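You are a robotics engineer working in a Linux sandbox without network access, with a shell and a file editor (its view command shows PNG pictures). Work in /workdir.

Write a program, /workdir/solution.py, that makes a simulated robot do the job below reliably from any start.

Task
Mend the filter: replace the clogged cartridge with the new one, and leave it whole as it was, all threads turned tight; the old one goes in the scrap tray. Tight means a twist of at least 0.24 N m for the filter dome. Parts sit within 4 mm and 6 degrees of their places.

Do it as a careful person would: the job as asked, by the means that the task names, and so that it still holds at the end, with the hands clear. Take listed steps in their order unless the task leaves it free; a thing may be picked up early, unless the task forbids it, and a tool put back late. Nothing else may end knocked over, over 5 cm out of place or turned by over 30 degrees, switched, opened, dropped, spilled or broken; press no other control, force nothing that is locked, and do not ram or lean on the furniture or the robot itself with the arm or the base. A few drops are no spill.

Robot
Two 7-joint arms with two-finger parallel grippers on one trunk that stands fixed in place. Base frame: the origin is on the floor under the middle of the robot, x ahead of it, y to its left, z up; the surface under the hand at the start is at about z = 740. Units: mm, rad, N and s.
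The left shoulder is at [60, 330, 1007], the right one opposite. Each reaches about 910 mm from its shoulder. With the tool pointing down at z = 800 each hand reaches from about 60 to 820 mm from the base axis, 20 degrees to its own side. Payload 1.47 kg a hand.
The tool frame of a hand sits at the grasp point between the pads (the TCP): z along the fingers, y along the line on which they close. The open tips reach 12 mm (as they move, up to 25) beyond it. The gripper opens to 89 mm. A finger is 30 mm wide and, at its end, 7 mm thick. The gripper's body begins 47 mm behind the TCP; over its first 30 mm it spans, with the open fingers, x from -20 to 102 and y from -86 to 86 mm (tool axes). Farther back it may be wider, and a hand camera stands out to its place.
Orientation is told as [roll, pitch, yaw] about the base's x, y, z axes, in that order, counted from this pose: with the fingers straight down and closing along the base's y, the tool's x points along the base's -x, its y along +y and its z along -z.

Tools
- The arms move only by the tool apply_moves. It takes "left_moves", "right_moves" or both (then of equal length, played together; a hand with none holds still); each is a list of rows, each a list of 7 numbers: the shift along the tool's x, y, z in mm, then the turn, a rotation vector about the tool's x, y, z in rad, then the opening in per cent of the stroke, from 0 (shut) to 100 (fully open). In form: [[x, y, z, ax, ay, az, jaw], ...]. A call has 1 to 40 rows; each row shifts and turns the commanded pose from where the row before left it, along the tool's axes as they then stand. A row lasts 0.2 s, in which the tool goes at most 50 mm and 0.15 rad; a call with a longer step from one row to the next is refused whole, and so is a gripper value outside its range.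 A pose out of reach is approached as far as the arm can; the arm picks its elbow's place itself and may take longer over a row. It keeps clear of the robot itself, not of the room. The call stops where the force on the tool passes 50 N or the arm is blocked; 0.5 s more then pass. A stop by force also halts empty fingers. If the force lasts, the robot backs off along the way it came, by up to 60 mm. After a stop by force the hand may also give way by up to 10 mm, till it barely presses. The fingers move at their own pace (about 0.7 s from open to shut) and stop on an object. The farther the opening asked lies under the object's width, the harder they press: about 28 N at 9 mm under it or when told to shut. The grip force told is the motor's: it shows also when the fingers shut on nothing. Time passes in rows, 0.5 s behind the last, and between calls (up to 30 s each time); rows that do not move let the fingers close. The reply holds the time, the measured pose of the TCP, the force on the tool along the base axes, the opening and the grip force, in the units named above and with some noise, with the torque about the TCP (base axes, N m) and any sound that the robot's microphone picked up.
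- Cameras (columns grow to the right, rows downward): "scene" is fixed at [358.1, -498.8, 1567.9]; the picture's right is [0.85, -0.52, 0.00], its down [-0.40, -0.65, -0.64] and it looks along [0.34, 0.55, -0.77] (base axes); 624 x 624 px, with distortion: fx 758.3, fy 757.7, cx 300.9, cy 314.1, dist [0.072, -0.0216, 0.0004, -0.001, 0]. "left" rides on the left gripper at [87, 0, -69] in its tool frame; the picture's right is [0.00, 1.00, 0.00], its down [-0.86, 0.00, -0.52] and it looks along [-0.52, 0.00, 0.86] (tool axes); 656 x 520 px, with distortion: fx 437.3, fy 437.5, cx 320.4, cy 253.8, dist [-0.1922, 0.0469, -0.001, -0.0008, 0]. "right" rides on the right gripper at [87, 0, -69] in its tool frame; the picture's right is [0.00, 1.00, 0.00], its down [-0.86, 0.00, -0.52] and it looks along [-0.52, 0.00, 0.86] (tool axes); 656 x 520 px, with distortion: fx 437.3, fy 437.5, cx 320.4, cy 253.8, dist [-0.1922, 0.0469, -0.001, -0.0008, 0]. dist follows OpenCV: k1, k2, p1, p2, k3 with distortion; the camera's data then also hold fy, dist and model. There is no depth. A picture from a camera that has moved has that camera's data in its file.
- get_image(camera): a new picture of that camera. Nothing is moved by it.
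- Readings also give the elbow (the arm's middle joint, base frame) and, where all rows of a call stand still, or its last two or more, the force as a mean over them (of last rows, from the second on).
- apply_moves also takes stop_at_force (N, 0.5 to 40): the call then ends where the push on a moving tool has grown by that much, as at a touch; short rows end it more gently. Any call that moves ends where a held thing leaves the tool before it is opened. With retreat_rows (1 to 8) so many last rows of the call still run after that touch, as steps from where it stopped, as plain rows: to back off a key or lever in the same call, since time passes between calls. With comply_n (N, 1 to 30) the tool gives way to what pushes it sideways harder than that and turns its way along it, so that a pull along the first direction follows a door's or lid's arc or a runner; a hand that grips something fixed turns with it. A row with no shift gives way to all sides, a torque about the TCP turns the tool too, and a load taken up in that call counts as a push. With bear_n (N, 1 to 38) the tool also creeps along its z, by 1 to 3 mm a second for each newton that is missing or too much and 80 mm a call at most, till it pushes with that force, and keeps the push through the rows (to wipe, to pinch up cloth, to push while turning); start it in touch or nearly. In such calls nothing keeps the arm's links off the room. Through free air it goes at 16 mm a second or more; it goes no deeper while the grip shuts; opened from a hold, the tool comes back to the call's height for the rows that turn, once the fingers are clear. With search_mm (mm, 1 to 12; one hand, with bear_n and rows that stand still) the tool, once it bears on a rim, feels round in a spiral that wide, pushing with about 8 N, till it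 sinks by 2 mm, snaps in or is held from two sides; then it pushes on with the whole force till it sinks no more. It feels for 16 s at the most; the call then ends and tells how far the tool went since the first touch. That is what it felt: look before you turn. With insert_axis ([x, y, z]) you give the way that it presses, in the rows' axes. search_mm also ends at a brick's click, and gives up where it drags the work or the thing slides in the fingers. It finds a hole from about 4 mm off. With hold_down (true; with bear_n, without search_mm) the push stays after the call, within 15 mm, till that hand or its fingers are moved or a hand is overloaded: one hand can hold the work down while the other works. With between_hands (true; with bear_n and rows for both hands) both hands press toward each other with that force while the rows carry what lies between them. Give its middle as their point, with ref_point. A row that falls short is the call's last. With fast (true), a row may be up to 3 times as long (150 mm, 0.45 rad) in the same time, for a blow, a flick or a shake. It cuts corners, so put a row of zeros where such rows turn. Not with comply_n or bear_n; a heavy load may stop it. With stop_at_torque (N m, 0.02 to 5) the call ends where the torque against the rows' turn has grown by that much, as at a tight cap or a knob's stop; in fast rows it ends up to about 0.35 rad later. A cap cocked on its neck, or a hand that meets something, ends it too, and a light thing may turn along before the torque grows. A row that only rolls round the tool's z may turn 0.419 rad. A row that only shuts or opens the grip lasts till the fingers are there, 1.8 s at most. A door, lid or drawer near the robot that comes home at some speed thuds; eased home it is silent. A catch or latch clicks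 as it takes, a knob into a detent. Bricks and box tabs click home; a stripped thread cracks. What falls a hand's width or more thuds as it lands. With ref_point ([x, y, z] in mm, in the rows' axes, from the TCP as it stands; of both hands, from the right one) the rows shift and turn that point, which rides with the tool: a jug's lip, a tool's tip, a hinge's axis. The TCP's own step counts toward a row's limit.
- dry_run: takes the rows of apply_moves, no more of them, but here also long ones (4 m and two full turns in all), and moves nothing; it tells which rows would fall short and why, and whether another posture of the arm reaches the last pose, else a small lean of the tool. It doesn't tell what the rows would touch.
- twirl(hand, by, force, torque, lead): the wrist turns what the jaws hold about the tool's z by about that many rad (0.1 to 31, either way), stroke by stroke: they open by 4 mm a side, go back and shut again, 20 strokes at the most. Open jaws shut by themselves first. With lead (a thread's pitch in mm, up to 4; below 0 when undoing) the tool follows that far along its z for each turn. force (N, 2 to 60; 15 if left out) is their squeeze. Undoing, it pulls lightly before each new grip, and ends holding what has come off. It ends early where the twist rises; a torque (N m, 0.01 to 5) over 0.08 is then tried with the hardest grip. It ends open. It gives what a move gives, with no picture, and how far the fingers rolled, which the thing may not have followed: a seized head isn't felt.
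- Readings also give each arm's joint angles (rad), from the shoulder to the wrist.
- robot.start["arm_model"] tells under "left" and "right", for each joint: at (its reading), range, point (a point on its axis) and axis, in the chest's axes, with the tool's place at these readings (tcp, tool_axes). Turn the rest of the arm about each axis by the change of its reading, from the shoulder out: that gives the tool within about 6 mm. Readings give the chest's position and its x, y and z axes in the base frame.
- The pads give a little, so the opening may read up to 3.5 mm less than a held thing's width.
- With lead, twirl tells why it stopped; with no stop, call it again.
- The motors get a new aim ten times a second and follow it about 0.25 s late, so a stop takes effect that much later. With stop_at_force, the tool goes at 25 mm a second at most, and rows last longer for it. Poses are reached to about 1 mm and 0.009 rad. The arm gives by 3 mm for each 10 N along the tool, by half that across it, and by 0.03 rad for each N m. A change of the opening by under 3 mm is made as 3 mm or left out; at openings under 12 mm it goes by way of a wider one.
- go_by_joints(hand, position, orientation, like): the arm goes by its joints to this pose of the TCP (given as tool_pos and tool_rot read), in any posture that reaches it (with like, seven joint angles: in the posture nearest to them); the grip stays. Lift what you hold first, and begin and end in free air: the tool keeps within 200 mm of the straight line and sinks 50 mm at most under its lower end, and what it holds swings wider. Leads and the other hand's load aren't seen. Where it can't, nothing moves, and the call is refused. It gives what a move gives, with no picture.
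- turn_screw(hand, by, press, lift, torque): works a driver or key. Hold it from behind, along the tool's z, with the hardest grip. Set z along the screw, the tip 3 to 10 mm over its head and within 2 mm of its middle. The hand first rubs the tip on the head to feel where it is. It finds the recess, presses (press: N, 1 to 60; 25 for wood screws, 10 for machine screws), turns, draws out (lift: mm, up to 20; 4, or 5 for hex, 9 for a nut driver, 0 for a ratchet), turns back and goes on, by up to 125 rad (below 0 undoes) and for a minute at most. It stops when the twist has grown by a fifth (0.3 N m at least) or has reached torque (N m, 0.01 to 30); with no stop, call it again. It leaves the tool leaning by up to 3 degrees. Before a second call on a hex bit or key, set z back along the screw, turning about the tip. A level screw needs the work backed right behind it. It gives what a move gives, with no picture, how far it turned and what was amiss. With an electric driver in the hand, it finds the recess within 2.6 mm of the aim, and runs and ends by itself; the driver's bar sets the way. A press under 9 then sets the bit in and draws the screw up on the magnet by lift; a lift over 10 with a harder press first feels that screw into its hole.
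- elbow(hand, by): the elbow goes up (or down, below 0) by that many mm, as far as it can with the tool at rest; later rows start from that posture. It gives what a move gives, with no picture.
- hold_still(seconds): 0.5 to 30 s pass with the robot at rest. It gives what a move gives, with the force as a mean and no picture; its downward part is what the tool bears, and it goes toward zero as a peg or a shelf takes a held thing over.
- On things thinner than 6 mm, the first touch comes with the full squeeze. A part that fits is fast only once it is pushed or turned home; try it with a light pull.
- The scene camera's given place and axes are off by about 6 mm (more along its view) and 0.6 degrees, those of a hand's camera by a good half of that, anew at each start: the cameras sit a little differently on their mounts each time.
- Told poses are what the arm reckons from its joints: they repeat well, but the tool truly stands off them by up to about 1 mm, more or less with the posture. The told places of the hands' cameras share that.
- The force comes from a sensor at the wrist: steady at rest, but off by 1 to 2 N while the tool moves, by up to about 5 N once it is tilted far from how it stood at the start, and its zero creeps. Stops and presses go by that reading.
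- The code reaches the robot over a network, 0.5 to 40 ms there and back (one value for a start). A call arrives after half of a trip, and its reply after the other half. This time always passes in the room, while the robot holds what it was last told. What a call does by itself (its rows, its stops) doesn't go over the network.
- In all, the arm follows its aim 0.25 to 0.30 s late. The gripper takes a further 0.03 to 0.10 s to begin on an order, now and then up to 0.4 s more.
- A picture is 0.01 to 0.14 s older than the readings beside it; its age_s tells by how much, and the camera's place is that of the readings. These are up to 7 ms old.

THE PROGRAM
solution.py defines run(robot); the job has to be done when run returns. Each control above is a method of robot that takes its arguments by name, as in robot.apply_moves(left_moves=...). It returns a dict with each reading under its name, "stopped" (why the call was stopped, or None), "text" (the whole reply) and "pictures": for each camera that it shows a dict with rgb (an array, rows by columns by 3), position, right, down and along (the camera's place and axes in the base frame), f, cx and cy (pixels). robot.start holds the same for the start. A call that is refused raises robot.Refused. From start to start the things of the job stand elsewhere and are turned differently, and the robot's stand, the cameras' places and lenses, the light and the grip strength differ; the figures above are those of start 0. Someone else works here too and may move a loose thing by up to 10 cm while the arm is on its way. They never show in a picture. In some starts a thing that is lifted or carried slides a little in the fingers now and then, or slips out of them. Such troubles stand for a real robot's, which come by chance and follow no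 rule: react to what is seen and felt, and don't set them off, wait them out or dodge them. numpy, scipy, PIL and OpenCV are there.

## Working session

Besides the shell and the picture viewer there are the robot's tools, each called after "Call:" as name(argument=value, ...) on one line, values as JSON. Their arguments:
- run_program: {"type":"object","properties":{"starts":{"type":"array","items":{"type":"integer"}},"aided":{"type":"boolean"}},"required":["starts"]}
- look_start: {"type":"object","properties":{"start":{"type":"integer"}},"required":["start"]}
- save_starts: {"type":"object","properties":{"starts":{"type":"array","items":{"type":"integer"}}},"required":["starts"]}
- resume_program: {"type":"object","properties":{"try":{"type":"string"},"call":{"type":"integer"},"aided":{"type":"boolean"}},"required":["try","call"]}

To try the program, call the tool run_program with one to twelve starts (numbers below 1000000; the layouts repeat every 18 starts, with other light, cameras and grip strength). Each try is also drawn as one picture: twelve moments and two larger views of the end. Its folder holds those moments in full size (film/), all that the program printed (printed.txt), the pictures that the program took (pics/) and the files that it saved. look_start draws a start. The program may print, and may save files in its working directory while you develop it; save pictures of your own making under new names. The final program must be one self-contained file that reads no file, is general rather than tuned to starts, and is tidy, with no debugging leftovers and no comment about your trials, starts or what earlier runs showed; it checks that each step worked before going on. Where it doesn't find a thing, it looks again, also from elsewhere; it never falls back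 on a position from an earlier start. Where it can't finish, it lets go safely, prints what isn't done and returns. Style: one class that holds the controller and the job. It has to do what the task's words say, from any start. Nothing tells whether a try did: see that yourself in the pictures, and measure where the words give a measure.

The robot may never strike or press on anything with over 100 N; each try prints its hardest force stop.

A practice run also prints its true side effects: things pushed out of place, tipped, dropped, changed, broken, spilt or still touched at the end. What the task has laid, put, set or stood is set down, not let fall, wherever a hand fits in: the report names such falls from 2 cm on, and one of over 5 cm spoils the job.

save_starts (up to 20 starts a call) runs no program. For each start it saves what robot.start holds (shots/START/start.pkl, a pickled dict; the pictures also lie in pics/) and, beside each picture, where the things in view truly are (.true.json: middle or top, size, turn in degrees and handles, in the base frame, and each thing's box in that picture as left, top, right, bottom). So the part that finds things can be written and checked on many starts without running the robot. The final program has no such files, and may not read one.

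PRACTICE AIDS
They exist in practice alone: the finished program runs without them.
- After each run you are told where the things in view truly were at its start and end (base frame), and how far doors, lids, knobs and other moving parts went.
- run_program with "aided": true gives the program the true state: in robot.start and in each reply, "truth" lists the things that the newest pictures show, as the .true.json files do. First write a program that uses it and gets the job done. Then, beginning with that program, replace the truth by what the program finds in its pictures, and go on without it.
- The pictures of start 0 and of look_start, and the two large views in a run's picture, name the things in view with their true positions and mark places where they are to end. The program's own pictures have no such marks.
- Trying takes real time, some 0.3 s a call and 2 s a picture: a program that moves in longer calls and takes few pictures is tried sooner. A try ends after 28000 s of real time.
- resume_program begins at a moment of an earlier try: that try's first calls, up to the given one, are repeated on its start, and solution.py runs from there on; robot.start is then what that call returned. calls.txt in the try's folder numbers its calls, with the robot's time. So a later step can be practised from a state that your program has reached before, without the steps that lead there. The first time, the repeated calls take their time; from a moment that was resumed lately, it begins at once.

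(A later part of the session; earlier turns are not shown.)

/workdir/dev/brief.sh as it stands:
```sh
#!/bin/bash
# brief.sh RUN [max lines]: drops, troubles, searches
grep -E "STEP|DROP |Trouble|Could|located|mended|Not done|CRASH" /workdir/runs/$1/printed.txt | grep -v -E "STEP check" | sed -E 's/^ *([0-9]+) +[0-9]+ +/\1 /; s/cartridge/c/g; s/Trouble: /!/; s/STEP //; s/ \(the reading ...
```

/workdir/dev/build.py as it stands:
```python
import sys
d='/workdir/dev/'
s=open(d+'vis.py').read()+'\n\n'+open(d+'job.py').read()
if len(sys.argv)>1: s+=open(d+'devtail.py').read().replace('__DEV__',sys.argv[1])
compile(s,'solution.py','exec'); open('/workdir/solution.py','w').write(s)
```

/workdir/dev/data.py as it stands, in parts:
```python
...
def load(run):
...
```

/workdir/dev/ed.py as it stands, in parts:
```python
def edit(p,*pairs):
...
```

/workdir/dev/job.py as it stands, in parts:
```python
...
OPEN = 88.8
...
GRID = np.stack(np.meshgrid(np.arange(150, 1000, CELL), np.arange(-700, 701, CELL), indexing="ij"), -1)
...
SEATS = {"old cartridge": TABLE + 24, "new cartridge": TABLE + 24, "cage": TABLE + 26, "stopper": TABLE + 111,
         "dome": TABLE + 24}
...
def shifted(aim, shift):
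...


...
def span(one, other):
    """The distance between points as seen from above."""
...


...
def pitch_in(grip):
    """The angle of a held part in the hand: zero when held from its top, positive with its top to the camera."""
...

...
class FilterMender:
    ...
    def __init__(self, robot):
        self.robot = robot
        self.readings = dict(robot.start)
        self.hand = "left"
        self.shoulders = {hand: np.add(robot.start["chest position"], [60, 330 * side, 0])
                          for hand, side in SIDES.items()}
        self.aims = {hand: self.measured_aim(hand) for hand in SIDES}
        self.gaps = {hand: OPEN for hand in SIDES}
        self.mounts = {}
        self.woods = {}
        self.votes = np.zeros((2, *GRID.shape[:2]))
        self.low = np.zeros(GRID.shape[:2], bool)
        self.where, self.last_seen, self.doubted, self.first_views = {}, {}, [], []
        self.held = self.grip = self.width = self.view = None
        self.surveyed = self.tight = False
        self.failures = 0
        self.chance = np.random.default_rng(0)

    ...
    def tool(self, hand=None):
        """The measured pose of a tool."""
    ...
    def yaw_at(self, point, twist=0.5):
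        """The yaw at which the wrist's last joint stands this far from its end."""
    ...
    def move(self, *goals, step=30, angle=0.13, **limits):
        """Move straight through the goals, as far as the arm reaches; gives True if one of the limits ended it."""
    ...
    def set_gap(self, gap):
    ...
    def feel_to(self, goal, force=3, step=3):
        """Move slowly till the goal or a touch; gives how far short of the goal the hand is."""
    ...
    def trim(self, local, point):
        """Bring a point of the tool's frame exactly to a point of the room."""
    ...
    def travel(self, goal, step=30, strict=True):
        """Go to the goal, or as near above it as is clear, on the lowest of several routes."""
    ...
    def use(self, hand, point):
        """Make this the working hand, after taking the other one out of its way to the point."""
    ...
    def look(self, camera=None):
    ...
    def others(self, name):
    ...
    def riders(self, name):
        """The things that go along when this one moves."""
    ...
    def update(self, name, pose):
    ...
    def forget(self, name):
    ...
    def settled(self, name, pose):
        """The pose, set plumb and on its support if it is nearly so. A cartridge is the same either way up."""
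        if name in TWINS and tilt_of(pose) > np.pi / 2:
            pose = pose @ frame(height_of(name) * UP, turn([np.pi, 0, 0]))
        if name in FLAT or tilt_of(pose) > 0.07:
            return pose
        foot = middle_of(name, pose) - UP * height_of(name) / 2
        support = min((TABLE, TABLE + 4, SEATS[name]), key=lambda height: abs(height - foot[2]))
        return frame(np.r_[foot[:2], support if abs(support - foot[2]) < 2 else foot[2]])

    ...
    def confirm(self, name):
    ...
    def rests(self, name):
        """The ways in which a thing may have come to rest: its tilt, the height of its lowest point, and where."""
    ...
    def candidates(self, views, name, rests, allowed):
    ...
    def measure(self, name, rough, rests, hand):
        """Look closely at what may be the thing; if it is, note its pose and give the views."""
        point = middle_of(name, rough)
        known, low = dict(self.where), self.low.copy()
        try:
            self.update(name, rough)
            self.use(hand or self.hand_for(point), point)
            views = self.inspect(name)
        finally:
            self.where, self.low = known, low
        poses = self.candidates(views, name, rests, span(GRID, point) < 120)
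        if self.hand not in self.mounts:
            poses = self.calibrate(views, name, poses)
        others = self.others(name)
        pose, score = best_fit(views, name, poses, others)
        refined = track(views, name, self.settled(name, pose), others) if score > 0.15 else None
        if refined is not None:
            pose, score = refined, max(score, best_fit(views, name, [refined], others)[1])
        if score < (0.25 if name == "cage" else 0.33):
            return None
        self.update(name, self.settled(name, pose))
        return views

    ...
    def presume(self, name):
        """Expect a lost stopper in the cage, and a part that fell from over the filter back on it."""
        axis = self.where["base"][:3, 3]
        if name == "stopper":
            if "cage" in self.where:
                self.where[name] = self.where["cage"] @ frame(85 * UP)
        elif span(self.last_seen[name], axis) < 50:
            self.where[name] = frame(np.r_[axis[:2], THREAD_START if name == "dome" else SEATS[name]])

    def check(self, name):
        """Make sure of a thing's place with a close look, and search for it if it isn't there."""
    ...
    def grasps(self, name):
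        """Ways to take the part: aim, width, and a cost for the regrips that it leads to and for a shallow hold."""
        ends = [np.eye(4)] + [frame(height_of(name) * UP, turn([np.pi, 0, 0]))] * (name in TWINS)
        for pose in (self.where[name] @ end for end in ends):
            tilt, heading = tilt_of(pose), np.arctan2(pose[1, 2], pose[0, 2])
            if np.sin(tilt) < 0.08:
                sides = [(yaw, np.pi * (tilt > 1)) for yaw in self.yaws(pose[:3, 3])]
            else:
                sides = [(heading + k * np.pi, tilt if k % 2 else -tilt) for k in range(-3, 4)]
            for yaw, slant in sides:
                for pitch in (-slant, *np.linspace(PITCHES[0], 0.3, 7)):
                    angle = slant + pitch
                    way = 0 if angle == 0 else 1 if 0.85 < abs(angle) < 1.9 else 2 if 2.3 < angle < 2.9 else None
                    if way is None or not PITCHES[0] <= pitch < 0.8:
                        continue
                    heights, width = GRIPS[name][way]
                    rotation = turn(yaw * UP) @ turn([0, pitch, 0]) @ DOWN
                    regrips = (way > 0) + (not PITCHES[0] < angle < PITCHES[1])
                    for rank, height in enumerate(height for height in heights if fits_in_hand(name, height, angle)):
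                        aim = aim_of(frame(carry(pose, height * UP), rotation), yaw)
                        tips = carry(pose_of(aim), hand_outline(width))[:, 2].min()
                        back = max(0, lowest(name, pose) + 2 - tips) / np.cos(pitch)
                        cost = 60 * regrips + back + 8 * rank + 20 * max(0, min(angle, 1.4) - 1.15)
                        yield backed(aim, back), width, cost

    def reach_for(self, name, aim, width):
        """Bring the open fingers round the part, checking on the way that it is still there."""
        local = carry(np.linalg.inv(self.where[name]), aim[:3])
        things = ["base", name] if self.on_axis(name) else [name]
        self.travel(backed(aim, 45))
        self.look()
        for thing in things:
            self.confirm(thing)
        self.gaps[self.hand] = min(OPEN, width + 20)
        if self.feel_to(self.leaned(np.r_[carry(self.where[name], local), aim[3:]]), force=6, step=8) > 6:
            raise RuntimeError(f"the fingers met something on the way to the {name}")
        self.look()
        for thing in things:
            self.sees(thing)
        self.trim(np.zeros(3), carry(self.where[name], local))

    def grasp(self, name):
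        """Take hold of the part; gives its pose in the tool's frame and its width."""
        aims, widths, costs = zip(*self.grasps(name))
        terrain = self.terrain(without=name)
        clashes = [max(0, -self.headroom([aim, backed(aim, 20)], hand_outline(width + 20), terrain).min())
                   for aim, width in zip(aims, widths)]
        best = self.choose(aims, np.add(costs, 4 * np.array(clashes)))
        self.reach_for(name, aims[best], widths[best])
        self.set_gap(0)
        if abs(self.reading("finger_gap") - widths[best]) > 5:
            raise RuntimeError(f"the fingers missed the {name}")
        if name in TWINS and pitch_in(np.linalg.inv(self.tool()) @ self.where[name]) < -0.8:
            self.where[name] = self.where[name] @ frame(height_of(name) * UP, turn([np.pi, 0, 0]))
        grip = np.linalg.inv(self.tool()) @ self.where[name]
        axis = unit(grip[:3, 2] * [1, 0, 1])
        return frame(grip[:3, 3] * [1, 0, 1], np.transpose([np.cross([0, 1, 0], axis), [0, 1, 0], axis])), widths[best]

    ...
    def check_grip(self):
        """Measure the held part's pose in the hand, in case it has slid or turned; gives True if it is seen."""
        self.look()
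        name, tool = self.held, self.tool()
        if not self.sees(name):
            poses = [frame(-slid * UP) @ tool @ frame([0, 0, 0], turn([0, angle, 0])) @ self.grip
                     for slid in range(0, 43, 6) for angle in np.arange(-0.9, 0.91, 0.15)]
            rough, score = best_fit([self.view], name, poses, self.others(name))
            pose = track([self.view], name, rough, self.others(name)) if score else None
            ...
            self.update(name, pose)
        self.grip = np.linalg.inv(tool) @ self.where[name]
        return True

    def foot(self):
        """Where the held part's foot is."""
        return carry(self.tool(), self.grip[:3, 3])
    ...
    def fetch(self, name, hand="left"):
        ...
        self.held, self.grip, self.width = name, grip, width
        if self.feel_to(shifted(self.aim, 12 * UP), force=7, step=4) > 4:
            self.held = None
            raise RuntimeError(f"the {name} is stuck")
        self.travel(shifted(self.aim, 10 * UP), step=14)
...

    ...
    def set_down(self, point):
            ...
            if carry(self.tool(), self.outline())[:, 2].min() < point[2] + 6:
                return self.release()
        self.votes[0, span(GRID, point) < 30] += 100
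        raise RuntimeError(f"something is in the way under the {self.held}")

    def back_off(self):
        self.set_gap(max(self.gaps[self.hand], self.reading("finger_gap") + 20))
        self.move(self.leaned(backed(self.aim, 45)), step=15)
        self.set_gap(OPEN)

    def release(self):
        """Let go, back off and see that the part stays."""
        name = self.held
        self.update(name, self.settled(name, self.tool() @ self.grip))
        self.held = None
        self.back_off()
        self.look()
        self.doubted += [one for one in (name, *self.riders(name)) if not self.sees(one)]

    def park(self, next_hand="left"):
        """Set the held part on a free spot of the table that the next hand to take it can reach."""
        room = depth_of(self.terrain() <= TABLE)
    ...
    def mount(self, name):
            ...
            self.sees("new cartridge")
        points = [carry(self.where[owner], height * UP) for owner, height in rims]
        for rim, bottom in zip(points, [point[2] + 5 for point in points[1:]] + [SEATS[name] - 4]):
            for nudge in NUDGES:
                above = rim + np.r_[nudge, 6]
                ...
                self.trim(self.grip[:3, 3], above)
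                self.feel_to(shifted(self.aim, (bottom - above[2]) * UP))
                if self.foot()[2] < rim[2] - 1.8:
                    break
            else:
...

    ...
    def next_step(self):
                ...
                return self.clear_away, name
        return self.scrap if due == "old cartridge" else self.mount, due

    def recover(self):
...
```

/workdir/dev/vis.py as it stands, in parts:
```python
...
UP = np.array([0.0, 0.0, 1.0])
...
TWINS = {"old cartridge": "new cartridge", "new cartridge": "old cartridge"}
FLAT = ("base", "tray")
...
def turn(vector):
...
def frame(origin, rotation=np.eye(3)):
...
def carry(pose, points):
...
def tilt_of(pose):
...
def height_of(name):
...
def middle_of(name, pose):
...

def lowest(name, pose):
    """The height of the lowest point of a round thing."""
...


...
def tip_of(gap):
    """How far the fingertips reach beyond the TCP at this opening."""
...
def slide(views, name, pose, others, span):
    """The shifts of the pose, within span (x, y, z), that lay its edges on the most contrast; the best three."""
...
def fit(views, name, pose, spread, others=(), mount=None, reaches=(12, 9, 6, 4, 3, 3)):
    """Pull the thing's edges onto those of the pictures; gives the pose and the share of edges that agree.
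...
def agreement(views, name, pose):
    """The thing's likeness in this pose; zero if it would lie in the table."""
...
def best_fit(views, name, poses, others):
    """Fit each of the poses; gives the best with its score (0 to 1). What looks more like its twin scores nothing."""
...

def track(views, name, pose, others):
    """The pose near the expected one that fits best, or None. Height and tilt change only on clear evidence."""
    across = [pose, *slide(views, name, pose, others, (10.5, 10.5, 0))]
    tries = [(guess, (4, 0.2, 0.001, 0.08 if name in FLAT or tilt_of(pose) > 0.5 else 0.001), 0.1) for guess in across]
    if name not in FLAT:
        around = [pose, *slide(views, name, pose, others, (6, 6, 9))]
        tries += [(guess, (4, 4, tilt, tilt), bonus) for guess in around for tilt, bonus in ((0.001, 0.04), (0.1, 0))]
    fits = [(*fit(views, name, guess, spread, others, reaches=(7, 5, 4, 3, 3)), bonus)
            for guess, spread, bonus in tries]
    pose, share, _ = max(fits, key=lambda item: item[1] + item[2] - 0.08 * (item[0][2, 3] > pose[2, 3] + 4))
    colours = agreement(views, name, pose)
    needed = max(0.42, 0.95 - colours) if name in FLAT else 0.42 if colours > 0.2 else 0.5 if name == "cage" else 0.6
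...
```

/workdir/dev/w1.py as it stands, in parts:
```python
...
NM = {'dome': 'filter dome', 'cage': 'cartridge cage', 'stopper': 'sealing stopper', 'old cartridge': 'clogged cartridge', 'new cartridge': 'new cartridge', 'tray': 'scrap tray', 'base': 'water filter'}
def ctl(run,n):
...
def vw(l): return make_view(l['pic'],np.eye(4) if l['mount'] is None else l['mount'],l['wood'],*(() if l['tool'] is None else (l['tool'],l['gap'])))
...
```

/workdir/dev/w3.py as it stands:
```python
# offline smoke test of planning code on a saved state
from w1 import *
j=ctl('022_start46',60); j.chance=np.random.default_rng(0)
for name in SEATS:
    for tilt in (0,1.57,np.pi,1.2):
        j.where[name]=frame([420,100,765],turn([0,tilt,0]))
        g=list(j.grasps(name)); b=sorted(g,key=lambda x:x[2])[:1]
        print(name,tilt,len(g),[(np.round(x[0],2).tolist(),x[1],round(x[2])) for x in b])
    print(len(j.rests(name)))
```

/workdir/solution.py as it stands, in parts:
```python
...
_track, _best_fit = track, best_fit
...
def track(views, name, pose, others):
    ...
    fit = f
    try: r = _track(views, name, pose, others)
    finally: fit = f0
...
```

```bash
cd /workdir && awk '/DEV DROP cage/{f=1} f{print} /located cage/{if(f) exit}' runs/029_start62/printed.txt | grep -v travel | cut -c1-150 | head -70; cat dev/show.py dev/w1.py
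```

```text
 157   333 DEV DROP cage row 10 of 19
 160   343     cmd apply_moves at [615.4, 49.1, 975.1, 0.0, -0.0, 0.07] miss [25.634, 53.214, 0.241, 0.0, -0.001, 0.128] F [0.4, -0.3, -0.2] T [0.05, 
Trouble: the cage slipped out of the fingers
 160   343 RECOVER
 163   347 STEP check cage
 163   347  locate cage
    best_fit cage 1 views 36 poses q 0.26 ([750.0, 134.0, 800.0], 33) 0.9s
    best_fit cage 4 views 14 poses q 0.07 ([787.0, 151.0, 792.0], 31) 1.2s
    best_fit cage 1 views 36 poses q 0.24 ([565.0, 7.0, 797.0], 113) 0.9s
    best_fit cage 4 views 11 poses q 0.07 ([578.0, -1.0, 788.0], 87) 1.0s
    best_fit cage 1 views 36 poses q 0.41 ([613.0, -4.0, 795.0], 71) 0.8s
    best_fit cage 4 views 2 poses q 0.03 ([585.0, -30.0, 818.0], 34) 0.2s
    best_fit cage 1 views 36 poses q 0.30 ([615.0, -329.0, 768.0], 96) 0.9s
    best_fit cage 4 views 1 poses q 0.06 ([626.0, -295.0, 787.0], 178) 0.1s
    best_fit cage 1 views 36 poses q 0.37 ([565.0, -66.0, 820.0], 33) 0.9s
    best_fit cage 4 views 19 poses q 0.07 ([588.0, -5.0, 796.0], 64) 1.7s
    best_fit cage 1 views 36 poses q 0.30 ([757.0, -64.0, 800.0], 44) 0.8s
    best_fit cage 4 views 12 poses q 0.07 ([786.0, -1.0, 791.0], 4) 1.0s
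    best_fit cage 1 views 36 poses q 0.54 ([280.0, 213.0, 765.0], 90) 1.0s
      [230 elbow] left hand out of reach, approached as far as the arm can: row 1
    best_fit cage 4 views 35 poses q 0.19 ([276.0, 211.0, 773.0], 103) 3.3s
    best_fit cage 1 views 36 poses q 0.28 ([593.0, 288.0, 801.0], 48) 1.0s
    best_fit cage 4 views 0 poses q 0.00 None 0.0s
    best_fit cage 1 views 36 poses q 0.25 ([788.0, 102.0, 781.0], 66) 0.8s
    best_fit cage 4 views 18 poses q 0.07 ([792.0, 120.0, 794.0], 35) 1.7s
    best_fit cage 1 views 36 poses q 0.24 ([786.0, 153.0, 789.0], 78) 1.0s
    best_fit cage 4 views 14 poses q 0.09 ([785.0, 115.0, 789.0], 4) 1.2s
    best_fit cage 1 views 36 poses q 0.27 ([526.0, -103.0, 801.0], 116) 0.8s
    best_fit cage 4 views 21 poses q 0.08 ([577.0, -4.0, 796.0], 71) 2.0s
    best_fit cage 1 views 36 poses q 0.23 ([704.0, -117.0, 804.0], 43) 1.0s
    best_fit cage 4 views 2 poses q 0.06 ([773.0, -23.0, 797.0], 33) 0.2s
    best_fit cage 1 views 36 poses q 0.15 ([670.0, -322.0, 777.0], 82) 0.9s
 284   635  located cage False pic102 None 
import sys
from data import *
from vis import *
import t1
run=sys.argv[1]; idx=[int(a) for a in sys.argv[2].split(',')]; names=sys.argv[3].split(',') if len(sys.argv)>3 and sys.argv[3] else []
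L=load(run); ims=[]
for i in idx:
    l=L[i]; im=l['pic']['rgb'].copy()
    if names:
        v=make_view(l['pic'],np.eye(4) if l['mount'] is None else l['mount'],l['wood'],*(() if l['tool'] is None else (l['tool'],l['gap'])))
        W=dict(l['where']); W.update({s[0]:s[3] for s in l.get('sees',[])})
        for n in names:
            if n in W: t1.draw(im,v,n,W[n],[(k,p) for k,p in W.items() if k!=n])
    ims.append(im)
cols=min(len(idx),3 if len(idx)<=6 or len(idx)==9 else 4)
sheet(ims,['%d %s n%d'%(i,L[i]['tag'],L[i]['n']) for i in idx],cols,float(sys.argv[4]) if len(sys.argv)>4 else min(1,1.9/cols))
# offline test of the search: wide views and close sets in the logs
import sys,pickle,glob,time,numpy as np
from data import load
exec(open('vis.py').read()); exec(open('job.py').read())
NM = {'dome': 'filter dome', 'cage': 'cartridge cage', 'stopper': 'sealing stopper', 'old cartridge': 'clogged cartridge', 'new cartridge': 'new cartridge', 'tray': 'scrap tray', 'base': 'water filter'}
def ctl(run,n):
    S=pickle.load(open('/workdir/runs/%s/states.pkl'%run,'rb')); k=max(k for k in S if k<n)
    j=FilterMender.__new__(FilterMender); j.__dict__.update(pickle.loads(S[k])); return j
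def vw(l): return make_view(l['pic'],np.eye(4) if l['mount'] is None else l['mount'],l['wood'],*(() if l['tool'] is None else (l['tool'],l['gap'])))
if __name__=='__main__':
  for run in sys.argv[2:]:
    L=load(run); seen={}
    for i,l in enumerate(L):
        if not l['tag'].startswith('check') or l['tool'] is None: continue
        name=l['tag'][6:]
        if name in FLAT: continue
        wide=abs(l['tool'][2,3]-1020)<4 and i+1<len(L) and L[i+1]['cam']=='scene'
        close=i+3<len(L) and l['tool'][2,2]>-0.97 and all(L[i+k]['tag']==l['tag'] and L[i+k]['tool'] is not None for k in range(4)) and name in l['where']
        if not (wide if sys.argv[1]=='wide' else close): continue
        j=ctl(run,l['n']); key=(name,tuple(sorted(j.where)),j.step); seen[key]=seen.get(key,0)+1
        if seen[key]>4: continue
        j.where={k:p for k,p in l['where'].items() if k!=name}
        t=l['truth'].get(NM[name]); t0=time.time()
        if wide:
            V=[vw(l)]; allowed=np.any([j.reaches(one,GRID,770) for one in SIDES],0)
        else:
            V=[vw(x) for x in L[i:i+4]]; allowed=span(GRID,middle_of(name,l['where'][name]))<120
            t=next((x['truth'][NM[name]] for x in L[i:i+4] if NM[name] in x['truth']),None)
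        p,q=best_fit(V,name,j.candidates(V,name,j.rests(name),allowed),j.others(name))
        m=None if p is None else middle_of(name,p)
        e=None if t is None or p is None else np.linalg.norm(m-t['centre'])
        ok=e is not None and e<(12 if wide else 4)
        if p is None and t is None: continue
        print(run[9:],i,name[:7],'OK ' if ok else 'bad','%.2f'%q,'' if p is None else '%s %d'%(m.round().astype(int).tolist(),np.degrees(tilt_of(p))),'T' if t else '',('%d'%t['tilt'] if ok else '%s %d'%([int(x) for x in t['centre']],t['tilt'])) if t else '')
```

```bash
cd /workdir/dev && python3 trail.py 029_start65 cage 52-215 | head -50; echo; python3 trail.py 029_start62 cage 45-150 | head -30
```

```text
cage 52(n187):381,-121,821,0,0 53(n196):440,-100,766,0,90 195(n498):440,-99,803,0,90 196(n501):348,-128,795,0,91 197(n507):343,-130,766,0,90 200(n520):342,-130,794,0,90 201(n523):380,-120,824,0,179 202(n529):407,-128,790,0,180 211(n551):407,-128,821,0,180 212(n554):344,-126,794,0,90 213(n560):346,-128,766,0,90

cage 45(n150):540,166,790,0,0 47(n156):540,166,820,0,0 48(n165):279,213,766,0,90 148(n387):279,213,801,0,90 149(n390):380,176,819,0,1 150(n396):379,174,790,0,0
```

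```bash
cd /workdir/dev && python3 show.py 029_start65 54,55,56,57,58,189,190,191,192 cage 0.6
```

```text
(no output)
```

View /workdir/v/a.png

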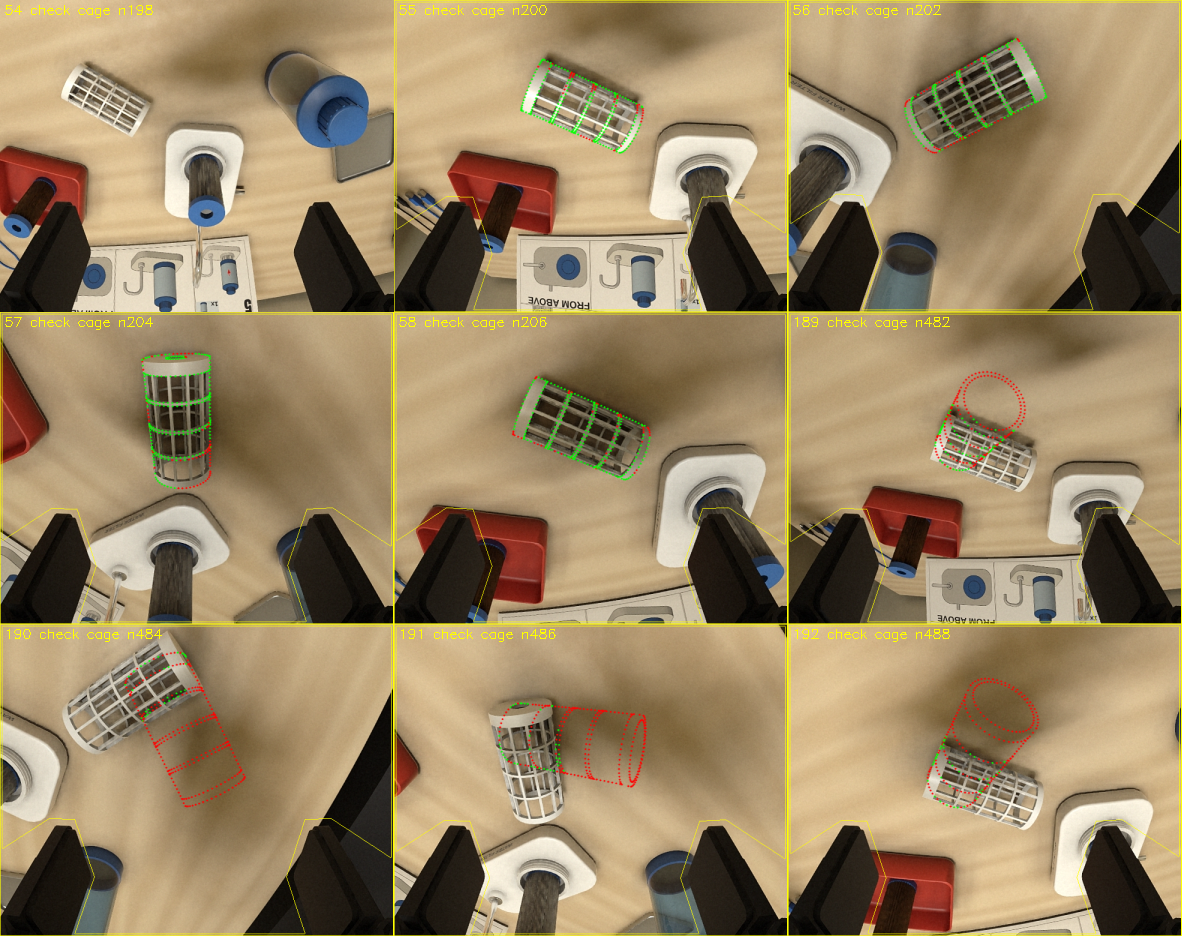

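```bash
cd /workdir/dev && cat > w4.py <<'E'
import sys,glob
from w1 import *
FL=frame(101.3*UP,turn([np.pi,0,0]))
for run in sys.argv[1:]:
    L=load(run); done=0
    for i,l in enumerate(L):
        if l['tag']!='check cage' or l['tool'] is None or 'cage' not in l['where']: continue
        if not(i+3<len(L) and l['tool'][2,2]>-0.97 and all(L[i+k]['tag']==l['tag'] and L[i+k]['tool'] is not None for k in range(4))): continue
        t=next((x['truth'][NM['cage']] for x in L[i:i+4] if NM['cage'] in x['truth']),None)
        if t is None or np.linalg.norm(middle_of('cage',l['where']['cage'])-t['centre'])>60: continue
        j=ctl(run,l['n']); j.where={k:p for k,p in l['where'].items() if k!='cage'}; rough=l['where']['cage']
        V=[vw(x) for x in L[i:i+4]]; O=j.others('cage')
        C=j.candidates(V,'cage',j.rests('cage'),span(GRID,middle_of('cage',rough))<120)
        p,q=best_fit(V,'cage',C+[rough],O)
        out=[]
        for g in (p,p@FL):
            a,s=fit(V,'cage',g,(4,4,.1,.1),O,reaches=(7,5,4,3,3)); out.append('%s sh %.3f ag %.2f'%(a[:3,2].round(1).tolist(),s,agreement(V,'cage',a)))
        print(run,i,'q %.2f'%q,'err %.1f'%np.linalg.norm(middle_of('cage',p)-t['centre']),t['tilt'],{k:v for k,v in t.items() if k in('turn','yaw','up','axis')},out,flush=True)
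E
python3 w4.py 029_start65 029_start62 2>&1 | tail -20; ls ../runs | grep -E "^0(20|23|29)" | tr '\n' ' '; python3 -c "
from data import *
L=load('029_start65'); print(L[55]['truth']['cartridge cage'])"
```

```text
029_start65 55 q 0.52 err 1.2 90 {'yaw': -46.0} ['[-0.7, -0.7, -0.0] sh 0.758 ag 0.67', '[0.7, 0.7, -0.0] sh 0.573 ag 0.69']
029_start65 68 q 0.22 err 7.7 90 {'yaw': -46.0} ['[0.7, 0.7, -0.0] sh 0.316 ag 0.87', '[-0.7, -0.7, -0.0] sh 0.349 ag 0.72']
029_start65 180 q 0.52 err 1.7 90 {'yaw': -46.0} ['[-0.7, -0.7, -0.0] sh 0.778 ag 0.66', '[0.7, 0.7, -0.0] sh 0.575 ag 0.67']
029_start65 189 q 0.33 err 4.8 90 {'yaw': -46.0} ['[0.7, 0.7, -0.0] sh 0.509 ag 0.89', '[-0.7, -0.7, -0.0] sh 0.713 ag 0.70']
029_start65 205 q 0.64 err 1.7 180 {'yaw': 50.0} ['[-0.0, 0.0, -1.0] sh 0.683 ag 0.98', '[0.0, -0.0, 1.0] sh 0.546 ag 0.69']
029_start62 76 q 0.41 err 1.2 90 {'yaw': 167.0} ['[0.2, 1.0, 0.0] sh 0.677 ag 0.63', '[-0.2, -1.0, -0.0] sh 0.475 ag 0.68']
029_start62 138 q 0.42 err 1.2 90 {'yaw': 167.0} ['[0.2, 1.0, 0.0] sh 0.668 ag 0.64', '[-0.2, -1.0, -0.0] sh 0.481 ag 0.68']
029_start62 142 q 0.17 err 5.2 90 {'yaw': 167.0} ['[0.2, 1.0, -0.0] sh 0.559 ag 0.64', '[-0.3, -1.0, 0.1] sh 0.279 ag 0.62']
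020_start11 020_start13 020_start2 020_start3 020_start4 020_start5 023_start54 023_start55 023_start56 023_start57 023_start58 023_start59 023_start60 023_start61 029_start62 029_start63 029_start64 029_start65 029_start66 029_start67 {'name': 'cartridge cage', 'centre': [440.0, -100.0, 766.0], 'size': [51.0, 51.0, 101.0], 'yaw': -46.0, 'tilt': 90, 'foot_top_z': [733.0, 799.0]}
```

```bash
cd /workdir/dev && cp job.py job_c6.py && cp vis.py vis_c6.py && cat > /tmp/e.py <<'E'
from ed import edit
edit('vis.py',
('''def lowest(name, pose):''','''def upended(name, pose):
    return pose @ frame(height_of(name) * UP, turn([np.pi, 0, 0]))


def lowest(name, pose):'''),
('''def track(views, name, pose, others):
    """The pose near the expected one that fits best, or None. Height and tilt change only on clear evidence."""
    across = [pose, *slide(views, name, pose, others, (10.5, 10.5, 0))]
    tries = [(guess, (4, 0.2, 0.001, 0.08 if name in FLAT or tilt_of(pose) > 0.5 else 0.001), 0.1) for guess in across]
    if name not in FLAT:
        around = [pose, *slide(views, name, pose, others, (6, 6, 9))]
        tries += [(guess, (4, 4, tilt, tilt), bonus) for guess in around for tilt, bonus in ((0.001, 0.04), (0.1, 0))]
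    fits = [(*fit(views, name, guess, spread, others, reaches=(7, 5, 4, 3, 3)), bonus)
            for guess, spread, bonus in tries]
    pose, share, _ = max(fits, key=lambda item: item[1] + item[2] - 0.08 * (item[0][2, 3] > pose[2, 3] + 4))
''','''def track(views, name, pose, others, either_end=False):
    """The pose near the expected one that fits best, or None. Height and tilt change only on clear evidence."""
    spin = 0.08 if name in FLAT or tilt_of(pose) > 0.5 else 0.001
    fits = []
    for start in [pose] + [upended(name, pose)] * either_end:
        across = [start, *slide(views, name, start, others, (10.5, 10.5, 0))]
        around = [] if name in FLAT else [start, *slide(views, name, start, others, (6, 6, 9))]
        tries = [(guess, (4, 0.2, 0.001, spin), 0.1) for guess in across]
        tries += [(guess, (4, 4, tilt, tilt), bonus) for guess in around for tilt, bonus in ((0.001, 0.04), (0.1, 0))]
        for guess, spread, bonus in tries:
            found, share = fit(views, name, guess, spread, others, reaches=(7, 5, 4, 3, 3))
            fits.append((share + bonus - 0.08 * (found[2, 3] > start[2, 3] + 4), share, found))
    _, share, pose = max(fits, key=lambda item: item[0])
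'''))
edit('job.py',
('''            pose = pose @ frame(height_of(name) * UP, turn([np.pi, 0, 0]))
        if name in FLAT or''','''            pose = upended(name, pose)
        if name in FLAT or'''),
('''        ends = [np.eye(4)] + [frame(height_of(name) * UP, turn([np.pi, 0, 0]))] * (name in TWINS)
        for pose in (self.where[name] @ end for end in ends):
''','''        for pose in [self.where[name]] + [upended(name, self.where[name])] * (name in TWINS):
'''),
('''            self.where[name] = self.where[name] @ frame(height_of(name) * UP, turn([np.pi, 0, 0]))
''','''            self.where[name] = upended(name, self.where[name])
'''),
('''        poses = self.candidates(views, name, rests, span(GRID, point) < 120)
''','''        poses = self.candidates(views, name, rests, span(GRID, point) < 120) + [rough]
'''),
('''        refined = track(views, name, self.settled(name, pose), others) if score > 0.15 else None
''','''        refined = track(views, name, self.settled(name, pose), others, name == "cage") if score > 0.15 else None
'''),
('''        self.gaps[self.hand] = min(OPEN, width + 20)
''','''        self.gaps[self.hand] = min(OPEN, width + (11 if name == "stopper" else 20))
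'''),
('''        if self.feel_to(shifted(self.aim, 12 * UP), force=7, step=4) > 4:
            self.held = None
''','''        lifted = shifted(self.aim, 12 * UP)
        if all(self.feel_to(lifted, force=7, step=4) > 4 for _ in range(2)):
            self.held = None
'''),
('''        points = [carry(self.where[owner], height * UP) for owner, height in rims]
''','''        points = [carry(self.where[owner], height * UP) for owner, height in rims]
        push, entered = (9, 3.5) if name == "stopper" else (3, 1.8)
'''),
('''                self.feel_to(shifted(self.aim, (bottom - above[2]) * UP))
                if self.foot()[2] < rim[2] - 1.8:
''','''                self.feel_to(shifted(self.aim, (bottom - above[2]) * UP), push)
                if self.foot()[2] < rim[2] - entered:
'''),
('''        if name == "stopper":
            self.feel_to(shifted(self.aim, (SEATS[name] - 3 - self.foot()[2]) * UP), force=8)
        self.release()
''','''        self.release()
        self.pressed = False

    def press(self, name):
        """Push the stopper home with shut fingers where it sticks in its hole."""
        head = carry(self.where[name], height_of(name) * UP)
        self.use("left", head)
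        self.travel(np.r_[head + 60 * UP, 0, 0, self.yaw_at(head)])
        self.look()
        self.confirm(name)
        self.pressed = True
        self.set_gap(0)
        tips, start = tip_of(0) * UP, self.aim
        self.trim(tips, carry(self.where[name], height_of(name) * UP) + 15 * UP)
        self.feel_to(shifted(self.aim, -32 * UP), force=12)
        self.move(start)
        self.set_gap(OPEN)
        self.forget(name)
        self.check(name)
'''),
('''        return self.scrap if due == "old cartridge" else self.mount, due
''','''        if due in self.riders("cage") and not self.pressed:
            return self.press, due
        return self.scrap if due == "old cartridge" else self.mount, due
'''),
('''self.surveyed = self.tight = False''','''self.surveyed = self.pressed = self.tight = False'''),
)
edit('devtail.py',('''def track(views, name, pose, others):''','''def track(views, name, pose, others, *a):'''),('''r = _track(views, name, pose, others)''','''r = _track(views, name, pose, others, *a)'''))
E
python3 /tmp/e.py 2>&1 || (cp /tmp/e.py e_.py && python3 e_.py); cat ed.py; grep -n "either_end\|upended" vis.py job.py | head
```

```text
Traceback (most recent call last):
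  File "/tmp/e.py", line 1, in <module>
    from ed import edit
ModuleNotFoundError: No module named 'ed'
def edit(p,*pairs):
    p='/workdir/dev/'+p; s=open(p).read()
    for a,b in pairs:
        assert s.count(a)==1,(s.count(a),a)
        s=s.replace(a,b)
    open(p,'w').write(s)
vis.py:71:def upended(name, pose):
vis.py:384:def track(views, name, pose, others, either_end=False):
vis.py:388:    for start in [pose] + [upended(name, pose)] * either_end:
job.py:412:            pose = upended(name, pose)
job.py:583:        for pose in [self.where[name]] + [upended(name, self.where[name])] * (name in TWINS):
job.py:633:            self.where[name] = upended(name, self.where[name])
```

```bash
cd /workdir/dev && cat > e_.py <<'E'
from ed import edit
edit('job.py',
('''        if name in TWINS and pitch_in(np.linalg.inv(self.tool()) @ self.where[name]) < -0.8:
''','''        self.update(name, self.settled(name, self.where[name]))
        if name in TWINS and pitch_in(np.linalg.inv(self.tool()) @ self.where[name]) < -0.8:
'''),
('''        """Measure the held part's pose in the hand, in case it has slid or turned; gives True if it is seen."""
''','''        """Measure the held part's pose in the hand, in case it has slid or turned; gives True if it is seen.

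        The small stopper is centred better by the fingers than by a picture, so only a large change counts."""
'''),
('''        self.grip = np.linalg.inv(tool) @ self.where[name]
        return True
''','''        grip = np.linalg.inv(tool) @ self.where[name]
        if name != "stopper" or np.linalg.norm((grip - self.grip)[:3, 3]) > 4.5:
            self.grip = grip
        return True
'''))
E
python3 e_.py; cd ..
dev/brief.sh 029_start63 40 5;  dev/brief.sh 029_start64 40 5; dev/brief.sh 029_start67 40 5; dev/brief.sh 029_start66 40 5
```

```text
26 clear_away dome
37 DEV DROP dome row 4 of 14
!the dome slipped out of the fingers
53 clear_away dome
87 clear_away cage
!the base is not where it was
102 located base True pic29 [735.0, 215.8, 739.9] ERR [0.2, 0.2, -0.1] tilt 0/0
114 clear_away cage
132 scrap old c
153 scrap old c
172 mount new c
194 mount cage
205 DEV DROP cage row 13 of 19
!the cage slipped out of the fingers
223 located cage True pic63 [643.5, 239.0, 765.7] ERR [0.2, -0.1, 0.5] tilt 90/90
241 located stopper True pic72 [490.1, 443.6, 745.2] ERR [1.1, -0.4, -0.6] tilt 63/63
241 mount cage
263 mount cage
286 mount stopper
!the stopper does not go in
364 mount stopper
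398 located stopper True pic103 [729.7, 215.0, 863.9] ERR [0.1, -0.8, 0.6] tilt 39/40
398 mount stopper
!the stopper is stuck
429 located stopper True pic114 [734.4, 211.4, 864.0] ERR [0.2, -0.5, -0.5] tilt 41/41
429 mount stopper
467 located stopper True pic125 [736.5, 211.6, 863.7] ERR [0.6, 0.1, -0.7] tilt 40/41
467 mount stopper
526 located stopper True pic136 [735.0, 211.1, 863.9] ERR [0.4, -0.6, -0.5] tilt 40/41
526 mount stopper
563 located stopper True pic147 [734.4, 211.0, 863.9] ERR [0.5, -0.3, -0.5] tilt 40/40
563 mount stopper
602 located stopper True pic158 [734.9, 210.4, 864.1] ERR [0.5, 0.1, -0.4] tilt 41/41
602 mount stopper
665 mount stopper
702 mount dome
723 tighten
755 end
The filter is mended.
26 clear_away dome
49 clear_away cage
56 DEV DROP cage row 3 of 14
!the cage slipped out of the fingers
76 clear_away cage
96 scrap old c
118 mount new c
129 DEV DROP new c row 5 of 14
!the new c slipped out of the fingers
145 located new c True pic42 [732.8, 116.8, 759.6] ERR [-1.0, 0.3, -0.1] tilt 90/90
154 mount new c
177 mount new c
198 mount cage
226 mount dome
247 tighten
278 end
The filter is mended.
26 clear_away dome
47 clear_away cage
67 scrap old c
80 DEV DROP old c row 8 of 25
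!the old c slipped out of the fingers
97 located old c True pic29 [562.1, 117.4, 740.0] ERR [-0.9, 0.4, 0.1] tilt 0/0
112 scrap old c
134 mount new c
159 mount cage
185 mount dome
198 DEV DROP dome row 8 of 23
!the dome slipped out of the fingers
214 located dome True pic58 [681.4, 358.2, 776.0] ERR [-0.6, 0.5, -0.3] tilt 90/90
220 mount dome
242 mount dome
265 tighten
296 end
The filter is mended.
25 clear_away dome
45 clear_away cage
63 scrap old c
75 DEV DROP old c row 3 of 21
!the old c slipped out of the fingers
92 located old c True pic29 [652.5, 77.2, 759.5] ERR [-0.5, -0.7, -0.1] tilt 90/90
107 scrap old c
130 scrap old c
!the tray is not where it was
178 located tray True pic57 [656.5, -327.0, 739.9] 
181 scrap old c
203 mount new c
222 mount cage
246 mount dome
259 DEV DROP dome row 13 of 24
!the dome slipped out of the fingers
276 located dome True pic81 [381.3, 121.9, 776.2] ERR [-1.2, 0.1, 0.1] tilt 90/90
282 mount dome
301 mount dome
319 mount dome
338 mount dome
!the dome slipped out of the fingers
363 located dome True pic107 [489.4, 300.7, 775.9] ERR [-0.5, 0.1, 0.0] tilt 90/90
369 mount dome
388 mount dome
411 tighten
441 end
The filter is mended.
```

```bash
cd /workdir/dev && cat > e_.py <<'E'
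from ed import edit
edit('job.py',
('''        if due in self.riders("cage") and not self.pressed:
''','''        if due in self.riders("cage") and tilt_of(self.where[due]) < 0.5 and not self.pressed:
'''))
E
python3 e_.py; python3 w3.py 2>&1 | tail -3; cd ..; python3 dev/build.py "dict(verbose=1,drops=1,steps=['mount cage'],frac=(0.3,0.9),cap=800)"
```

```text
dome 3.141592653589793 36 [([420.0, 100.0, 757.0, -0.03, -0.46, -0.07], 71.6, 125)]
dome 1.2 65 [([520.66, 100.0, 804.13, -0.0, 0.33, -9.42], 71, 60)]
24
```

Call:
run_program(starts=[68,69,70,71,72,73], aided=true)

```text
start 68: the program ran to its end; ended at 1453 s after 712 calls; force stops 0; side effects: none; picture: runs/033_start68/film.png
truly, at the start (base frame, mm): water filter middle [691.0, 67.0, 810.0], turned -94.0 degrees; new cartridge middle [697.0, 293.0, 794.0], turned 78.0 degrees; cartridge cage middle [686.0, 114.0, 816.0], turned -94.0 degrees; sealing stopper middle [686.0, 114.0, 865.0], turned -94.0 degrees; filter dome middle [686.0, 114.0, 841.0], turned -94.0 degrees; clogged cartridge middle [686.0, 114.0, 814.0], turned -94.0 degrees; scrap top [722.0, -229.0, 744.0], turned -93.0 degrees; steel dish middle [697.0, 293.0, 745.0], turned -102.0 degrees
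truly, at the end (base frame, mm): water filter middle [692.0, 67.0, 810.0], turned -95.0 degrees; new cartridge middle [688.0, 113.0, 814.0], turned 60.0 degrees; cartridge cage middle [688.0, 113.0, 816.0], turned 154.0 degrees; filter dome middle [687.0, 114.0, 841.0], turned 81.0 degrees; clogged cartridge middle [722.0, -230.0, 794.0], turned -166.0 degrees; scrap top [722.0, -229.0, 744.0], turned -93.0 degrees; bottom letter boxes door middle [597.0, -556.0, 1070.0], turned to 0.0 degrees (shut 0.0, open 105.0); network plug middle [616.0, -388.0, 746.0], turned 90.0 degrees; network plug middle [616.0, -432.0, 746.0], turned 90.0 degrees; scrap tray middle [722.0, -229.0, 760.0], turned -93.0 degrees; power plug middle [618.0, -488.0, 745.0], turned 90.0 degrees; power plug middle [618.0, -532.0, 745.0], turned 90.0 degrees; blue network lead middle [748.0, -410.0, 743.0]; steel dish middle [697.0, 293.0, 745.0], turned -102.0 degrees
truly, parts that move: bottom letter boxes door turns from 0 (shut) to 105 (open) degrees: 0 at the start, 0 to 0 on the way, 0 at the end

start 69: the program ran to its end; ended at 562 s after 246 calls; force stops 0; side effects: none; picture: runs/033_start69/film.png
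truly, at the start (base frame, mm): water filter middle [635.0, -3.0, 810.0], turned -142.0 degrees; new cartridge middle [683.0, 214.0, 794.0], turned 67.0 degrees; cartridge cage middle [666.0, 32.0, 816.0], turned -142.0 degrees; filter dome middle [666.0, 32.0, 841.0], turned -142.0 degrees; clogged cartridge middle [666.0, 32.0, 814.0], turned -142.0 degrees; scrap top [726.0, -272.0, 744.0], turned -99.0 degrees
truly, at the end (base frame, mm): water filter middle [635.0, -3.0, 810.0], turned -143.0 degrees; new cartridge middle [666.0, 31.0, 814.0], turned 51.0 degrees; cartridge cage middle [667.0, 31.0, 816.0], turned 13.0 degrees; filter dome middle [666.0, 32.0, 841.0], turned 27.0 degrees; clogged cartridge middle [728.0, -273.0, 794.0], turned 166.0 degrees; scrap top [726.0, -272.0, 744.0], turned -99.0 degrees; network plug middle [666.0, -488.0, 746.0], turned 90.0 degrees; scrap tray middle [726.0, -272.0, 760.0], turned -99.0 degrees; network plug middle [666.0, -532.0, 746.0], turned 90.0 degrees; steel dish middle [683.0, 214.0, 745.0], turned -113.0 degrees; power plug middle [668.0, -588.0, 745.0], turned 90.0 degrees

start 70: the program ran to its end; ended at 1052 s after 524 calls; force stops 0; side effects: none; picture: runs/033_start70/film.png
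truly, at the start (base frame, mm): water filter middle [597.0, -54.0, 810.0], turned -58.0 degrees; new cartridge middle [619.0, 299.0, 794.0], turned 67.0 degrees; cartridge cage middle [566.0, -19.0, 816.0], turned -58.0 degrees; filter dome middle [566.0, -19.0, 841.0], turned -58.0 degrees; clogged cartridge middle [566.0, -19.0, 814.0], turned -58.0 degrees; scrap top [565.0, -295.0, 744.0], turned -97.0 degrees
truly, at the end (base frame, mm): water filter middle [598.0, -54.0, 810.0], turned -58.0 degrees; new cartridge middle [566.0, -19.0, 814.0], turned 43.0 degrees; cartridge cage middle [564.0, -18.0, 816.0], turned 4.0 degrees; filter dome middle [414.0, -89.0, 816.0], turned -70.0 degrees; clogged cartridge middle [565.0, -297.0, 794.0], turned -86.0 degrees; scrap top [566.0, -295.0, 744.0], turned -97.0 degrees; bottom letter boxes door middle [547.0, -606.0, 1070.0], turned to 0.0 degrees (shut 0.0, open 105.0); scrap tray middle [566.0, -295.0, 760.0], turned -97.0 degrees; network plug middle [566.0, -438.0, 746.0], turned 90.0 degrees; network plug middle [566.0, -482.0, 746.0], turned 90.0 degrees; power plug middle [568.0, -538.0, 745.0], turned 90.0 degrees; power plug middle [568.0, -582.0, 745.0], turned 90.0 degrees; steel dish middle [641.0, 282.0, 745.0], turned -144.0 degrees; blue network lead middle [698.0, -460.0, 743.0]
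truly, parts that move: bottom letter boxes door turns from 0 (shut) to 105 (open) degrees: 0 at the start, 0 to 0 on the way, 0 at the end

start 71: the program ran to its end; ended at 1734 s after 801 calls; force stops 0; side effects: wf plug on the floor; picture: runs/033_start71/film.png
truly, at the start (base frame, mm): water filter middle [596.0, -29.0, 810.0], turned -19.0 degrees; new cartridge middle [582.0, 233.0, 794.0], turned 127.0 degrees; cartridge cage middle [549.0, -22.0, 816.0], turned -19.0 degrees; sealing stopper middle [549.0, -22.0, 865.0], turned -19.0 degrees; filter dome middle [549.0, -22.0, 841.0], turned -19.0 degrees; clogged cartridge middle [549.0, -22.0, 814.0], turned -19.0 degrees; scrap top [601.0, -227.0, 744.0], turned -94.0 degrees; steel dish middle [582.0, 233.0, 745.0], turned -53.0 degrees
truly, at the end (base frame, mm): water filter middle [596.0, -29.0, 810.0], turned -19.0 degrees; new cartridge middle [550.0, -23.0, 814.0], turned 102.0 degrees; cartridge cage middle [550.0, -22.0, 816.0], turned 78.0 degrees; filter dome middle [386.0, 9.0, 816.0], turned -28.0 degrees; clogged cartridge middle [602.0, -228.0, 794.0], turned -40.0 degrees; scrap top [601.0, -227.0, 744.0], turned -94.0 degrees; teal t-shirt middle [630.0, 533.0, 781.0], its own corners (two of the hem, then the upper outer ends) [[694.0, 533.0, 746.0], [633.0, 530.0, 746.0], [595.0, 627.0, 746.0], [680.0, 452.0, 746.0]], the middle of its top edge [555.0, 562.0, 751.0], 18% lying open; washing tub middle [715.0, 540.0, 777.0], turned 0.0 degrees; scrap tray middle [601.0, -227.0, 760.0], turned -94.0 degrees; orange t-shirt middle [796.0, 545.0, 783.0], its own corners (two of the hem, then the upper outer ends) [[816.0, 589.0, 746.0], [811.0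, 523.0, 747.0], [820.0, 462.0, 746.0], [759.0, 610.0, 746.0]], the middle of its top edge [811.0, 499.0, 793.0], 16% lying open; steel dish middle [582.0, 233.0, 745.0], turned -53.0 degrees; network plug middle [566.0, -438.0, 746.0], turned 90.0 degrees; bottom letter boxes door middle [547.0, -606.0, 1070.0], turned to 0.0 degrees (shut 0.0, open 105.0)
truly, parts that move: bottom letter boxes door turns from 0 (shut) to 105 (open) degrees: 0 at the start, 0 to 0 on the way, 0 at the end

start 72: the program ran to its end; ended at 883 s after 394 calls; force stops 0; side effects: none; picture: runs/033_start72/film.png
truly, at the start (base frame, mm): water filter middle [640.0, 43.0, 810.0], turned -69.0 degrees; new cartridge middle [660.0, 253.0, 794.0], turned 88.0 degrees; cartridge cage middle [615.0, 83.0, 816.0], turned -69.0 degrees; sealing stopper middle [615.0, 83.0, 865.0], turned -69.0 degrees; filter dome middle [615.0, 83.0, 841.0], turned -69.0 degrees; clogged cartridge middle [615.0, 83.0, 814.0], turned -69.0 degrees; scrap top [621.0, -224.0, 744.0], turned -87.0 degrees; scrap tray middle [621.0, -224.0, 760.0], turned -87.0 degrees; steel dish middle [660.0, 253.0, 745.0], turned -92.0 degrees
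truly, at the end (base frame, mm): water filter middle [640.0, 43.0, 810.0], turned -69.0 degrees; new cartridge middle [616.0, 83.0, 814.0], turned 106.0 degrees; cartridge cage middle [616.0, 82.0, 816.0], turned 28.0 degrees; sealing stopper middle [617.0, 82.0, 865.0], turned -82.0 degrees; filter dome middle [615.0, 83.0, 841.0], turned 98.0 degrees; clogged cartridge middle [622.0, -224.0, 794.0], turned -67.0 degrees; scrap top [621.0, -224.0, 744.0], turned -87.0 degrees; network plug middle [566.0, -438.0, 746.0], turned 90.0 degrees; scrap tray middle [621.0, -224.0, 760.0], turned -87.0 degrees; network plug middle [566.0, -482.0, 746.0], turned 90.0 degrees; power plug middle [568.0, -538.0, 745.0], turned 90.0 degrees; blue network lead middle [698.0, -460.0, 743.0]; steel dish middle [660.0, 252.0, 745.0], turned -92.0 degrees; power plug middle [568.0, -582.0, 745.0], turned 90.0 degrees; black power lead middle [698.0, -560.0, 742.0]

start 73: the program ran to its end; ended at 1902 s after 801 calls; force stops 0; side effects: wf plug on the floor; picture: runs/033_start73/film.png
truly, at the start (base frame, mm): water filter middle [520.0, -99.0, 810.0], turned -65.0 degrees; new cartridge middle [569.0, 188.0, 794.0], turned 96.0 degrees; cartridge cage middle [493.0, -61.0, 816.0], turned -65.0 degrees; filter dome middle [493.0, -61.0, 841.0], turned -65.0 degrees; clogged cartridge middle [493.0, -61.0, 814.0], turned -65.0 degrees; scrap top [644.0, -402.0, 744.0], turned -115.0 degrees; scrap tray middle [644.0, -402.0, 760.0], turned -115.0 degrees; network plug middle [566.0, -538.0, 746.0], turned 90.0 degrees; steel dish middle [569.0, 188.0, 745.0], turned -84.0 degrees
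truly, at the end (base frame, mm): water filter middle [520.0, -98.0, 810.0], turned -65.0 degrees; new cartridge middle [493.0, -61.0, 814.0], turned 70.0 degrees; cartridge cage middle [493.0, -60.0, 816.0], turned -136.0 degrees; filter dome middle [419.0, 96.0, 816.0], turned -56.0 degrees; clogged cartridge middle [644.0, -403.0, 794.0], turned -106.0 degrees; scrap top [644.0, -402.0, 744.0], turned -115.0 degrees; teal t-shirt middle [630.0, 433.0, 781.0], its own corners (two of the hem, then the upper outer ends) [[694.0, 433.0, 746.0], [633.0, 431.0, 746.0], [595.0, 527.0, 746.0], [680.0, 352.0, 746.0]], the middle of its top edge [554.0, 462.0, 751.0], 18% lying open; washing tub middle [715.0, 440.0, 777.0], turned 0.0 degrees; orange t-shirt middle [796.0, 445.0, 783.0], its own corners (two of the hem, then the upper outer ends) [[816.0, 490.0, 746.0], [811.0, 423.0, 747.0], [820.0, 363.0, 746.0], [759.0, 511.0, 746.0]], the middle of its top edge [811.0, 400.0, 793.0], 16% lying open; scrap tray middle [644.0, -402.0, 760.0], turned -115.0 degrees; steel dish middle [569.0, 188.0, 745.0], turned -84.0 degrees; network plug middle [566.0, -538.0, 746.0], turned 90.0 degrees; network plug middle [566.0, -582.0, 746.0], turned 90.0 degrees; blue network lead middle [698.0, -560.0, 743.0]; power plug middle [568.0, -638.0, 745.0], turned 90.0 degrees
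```

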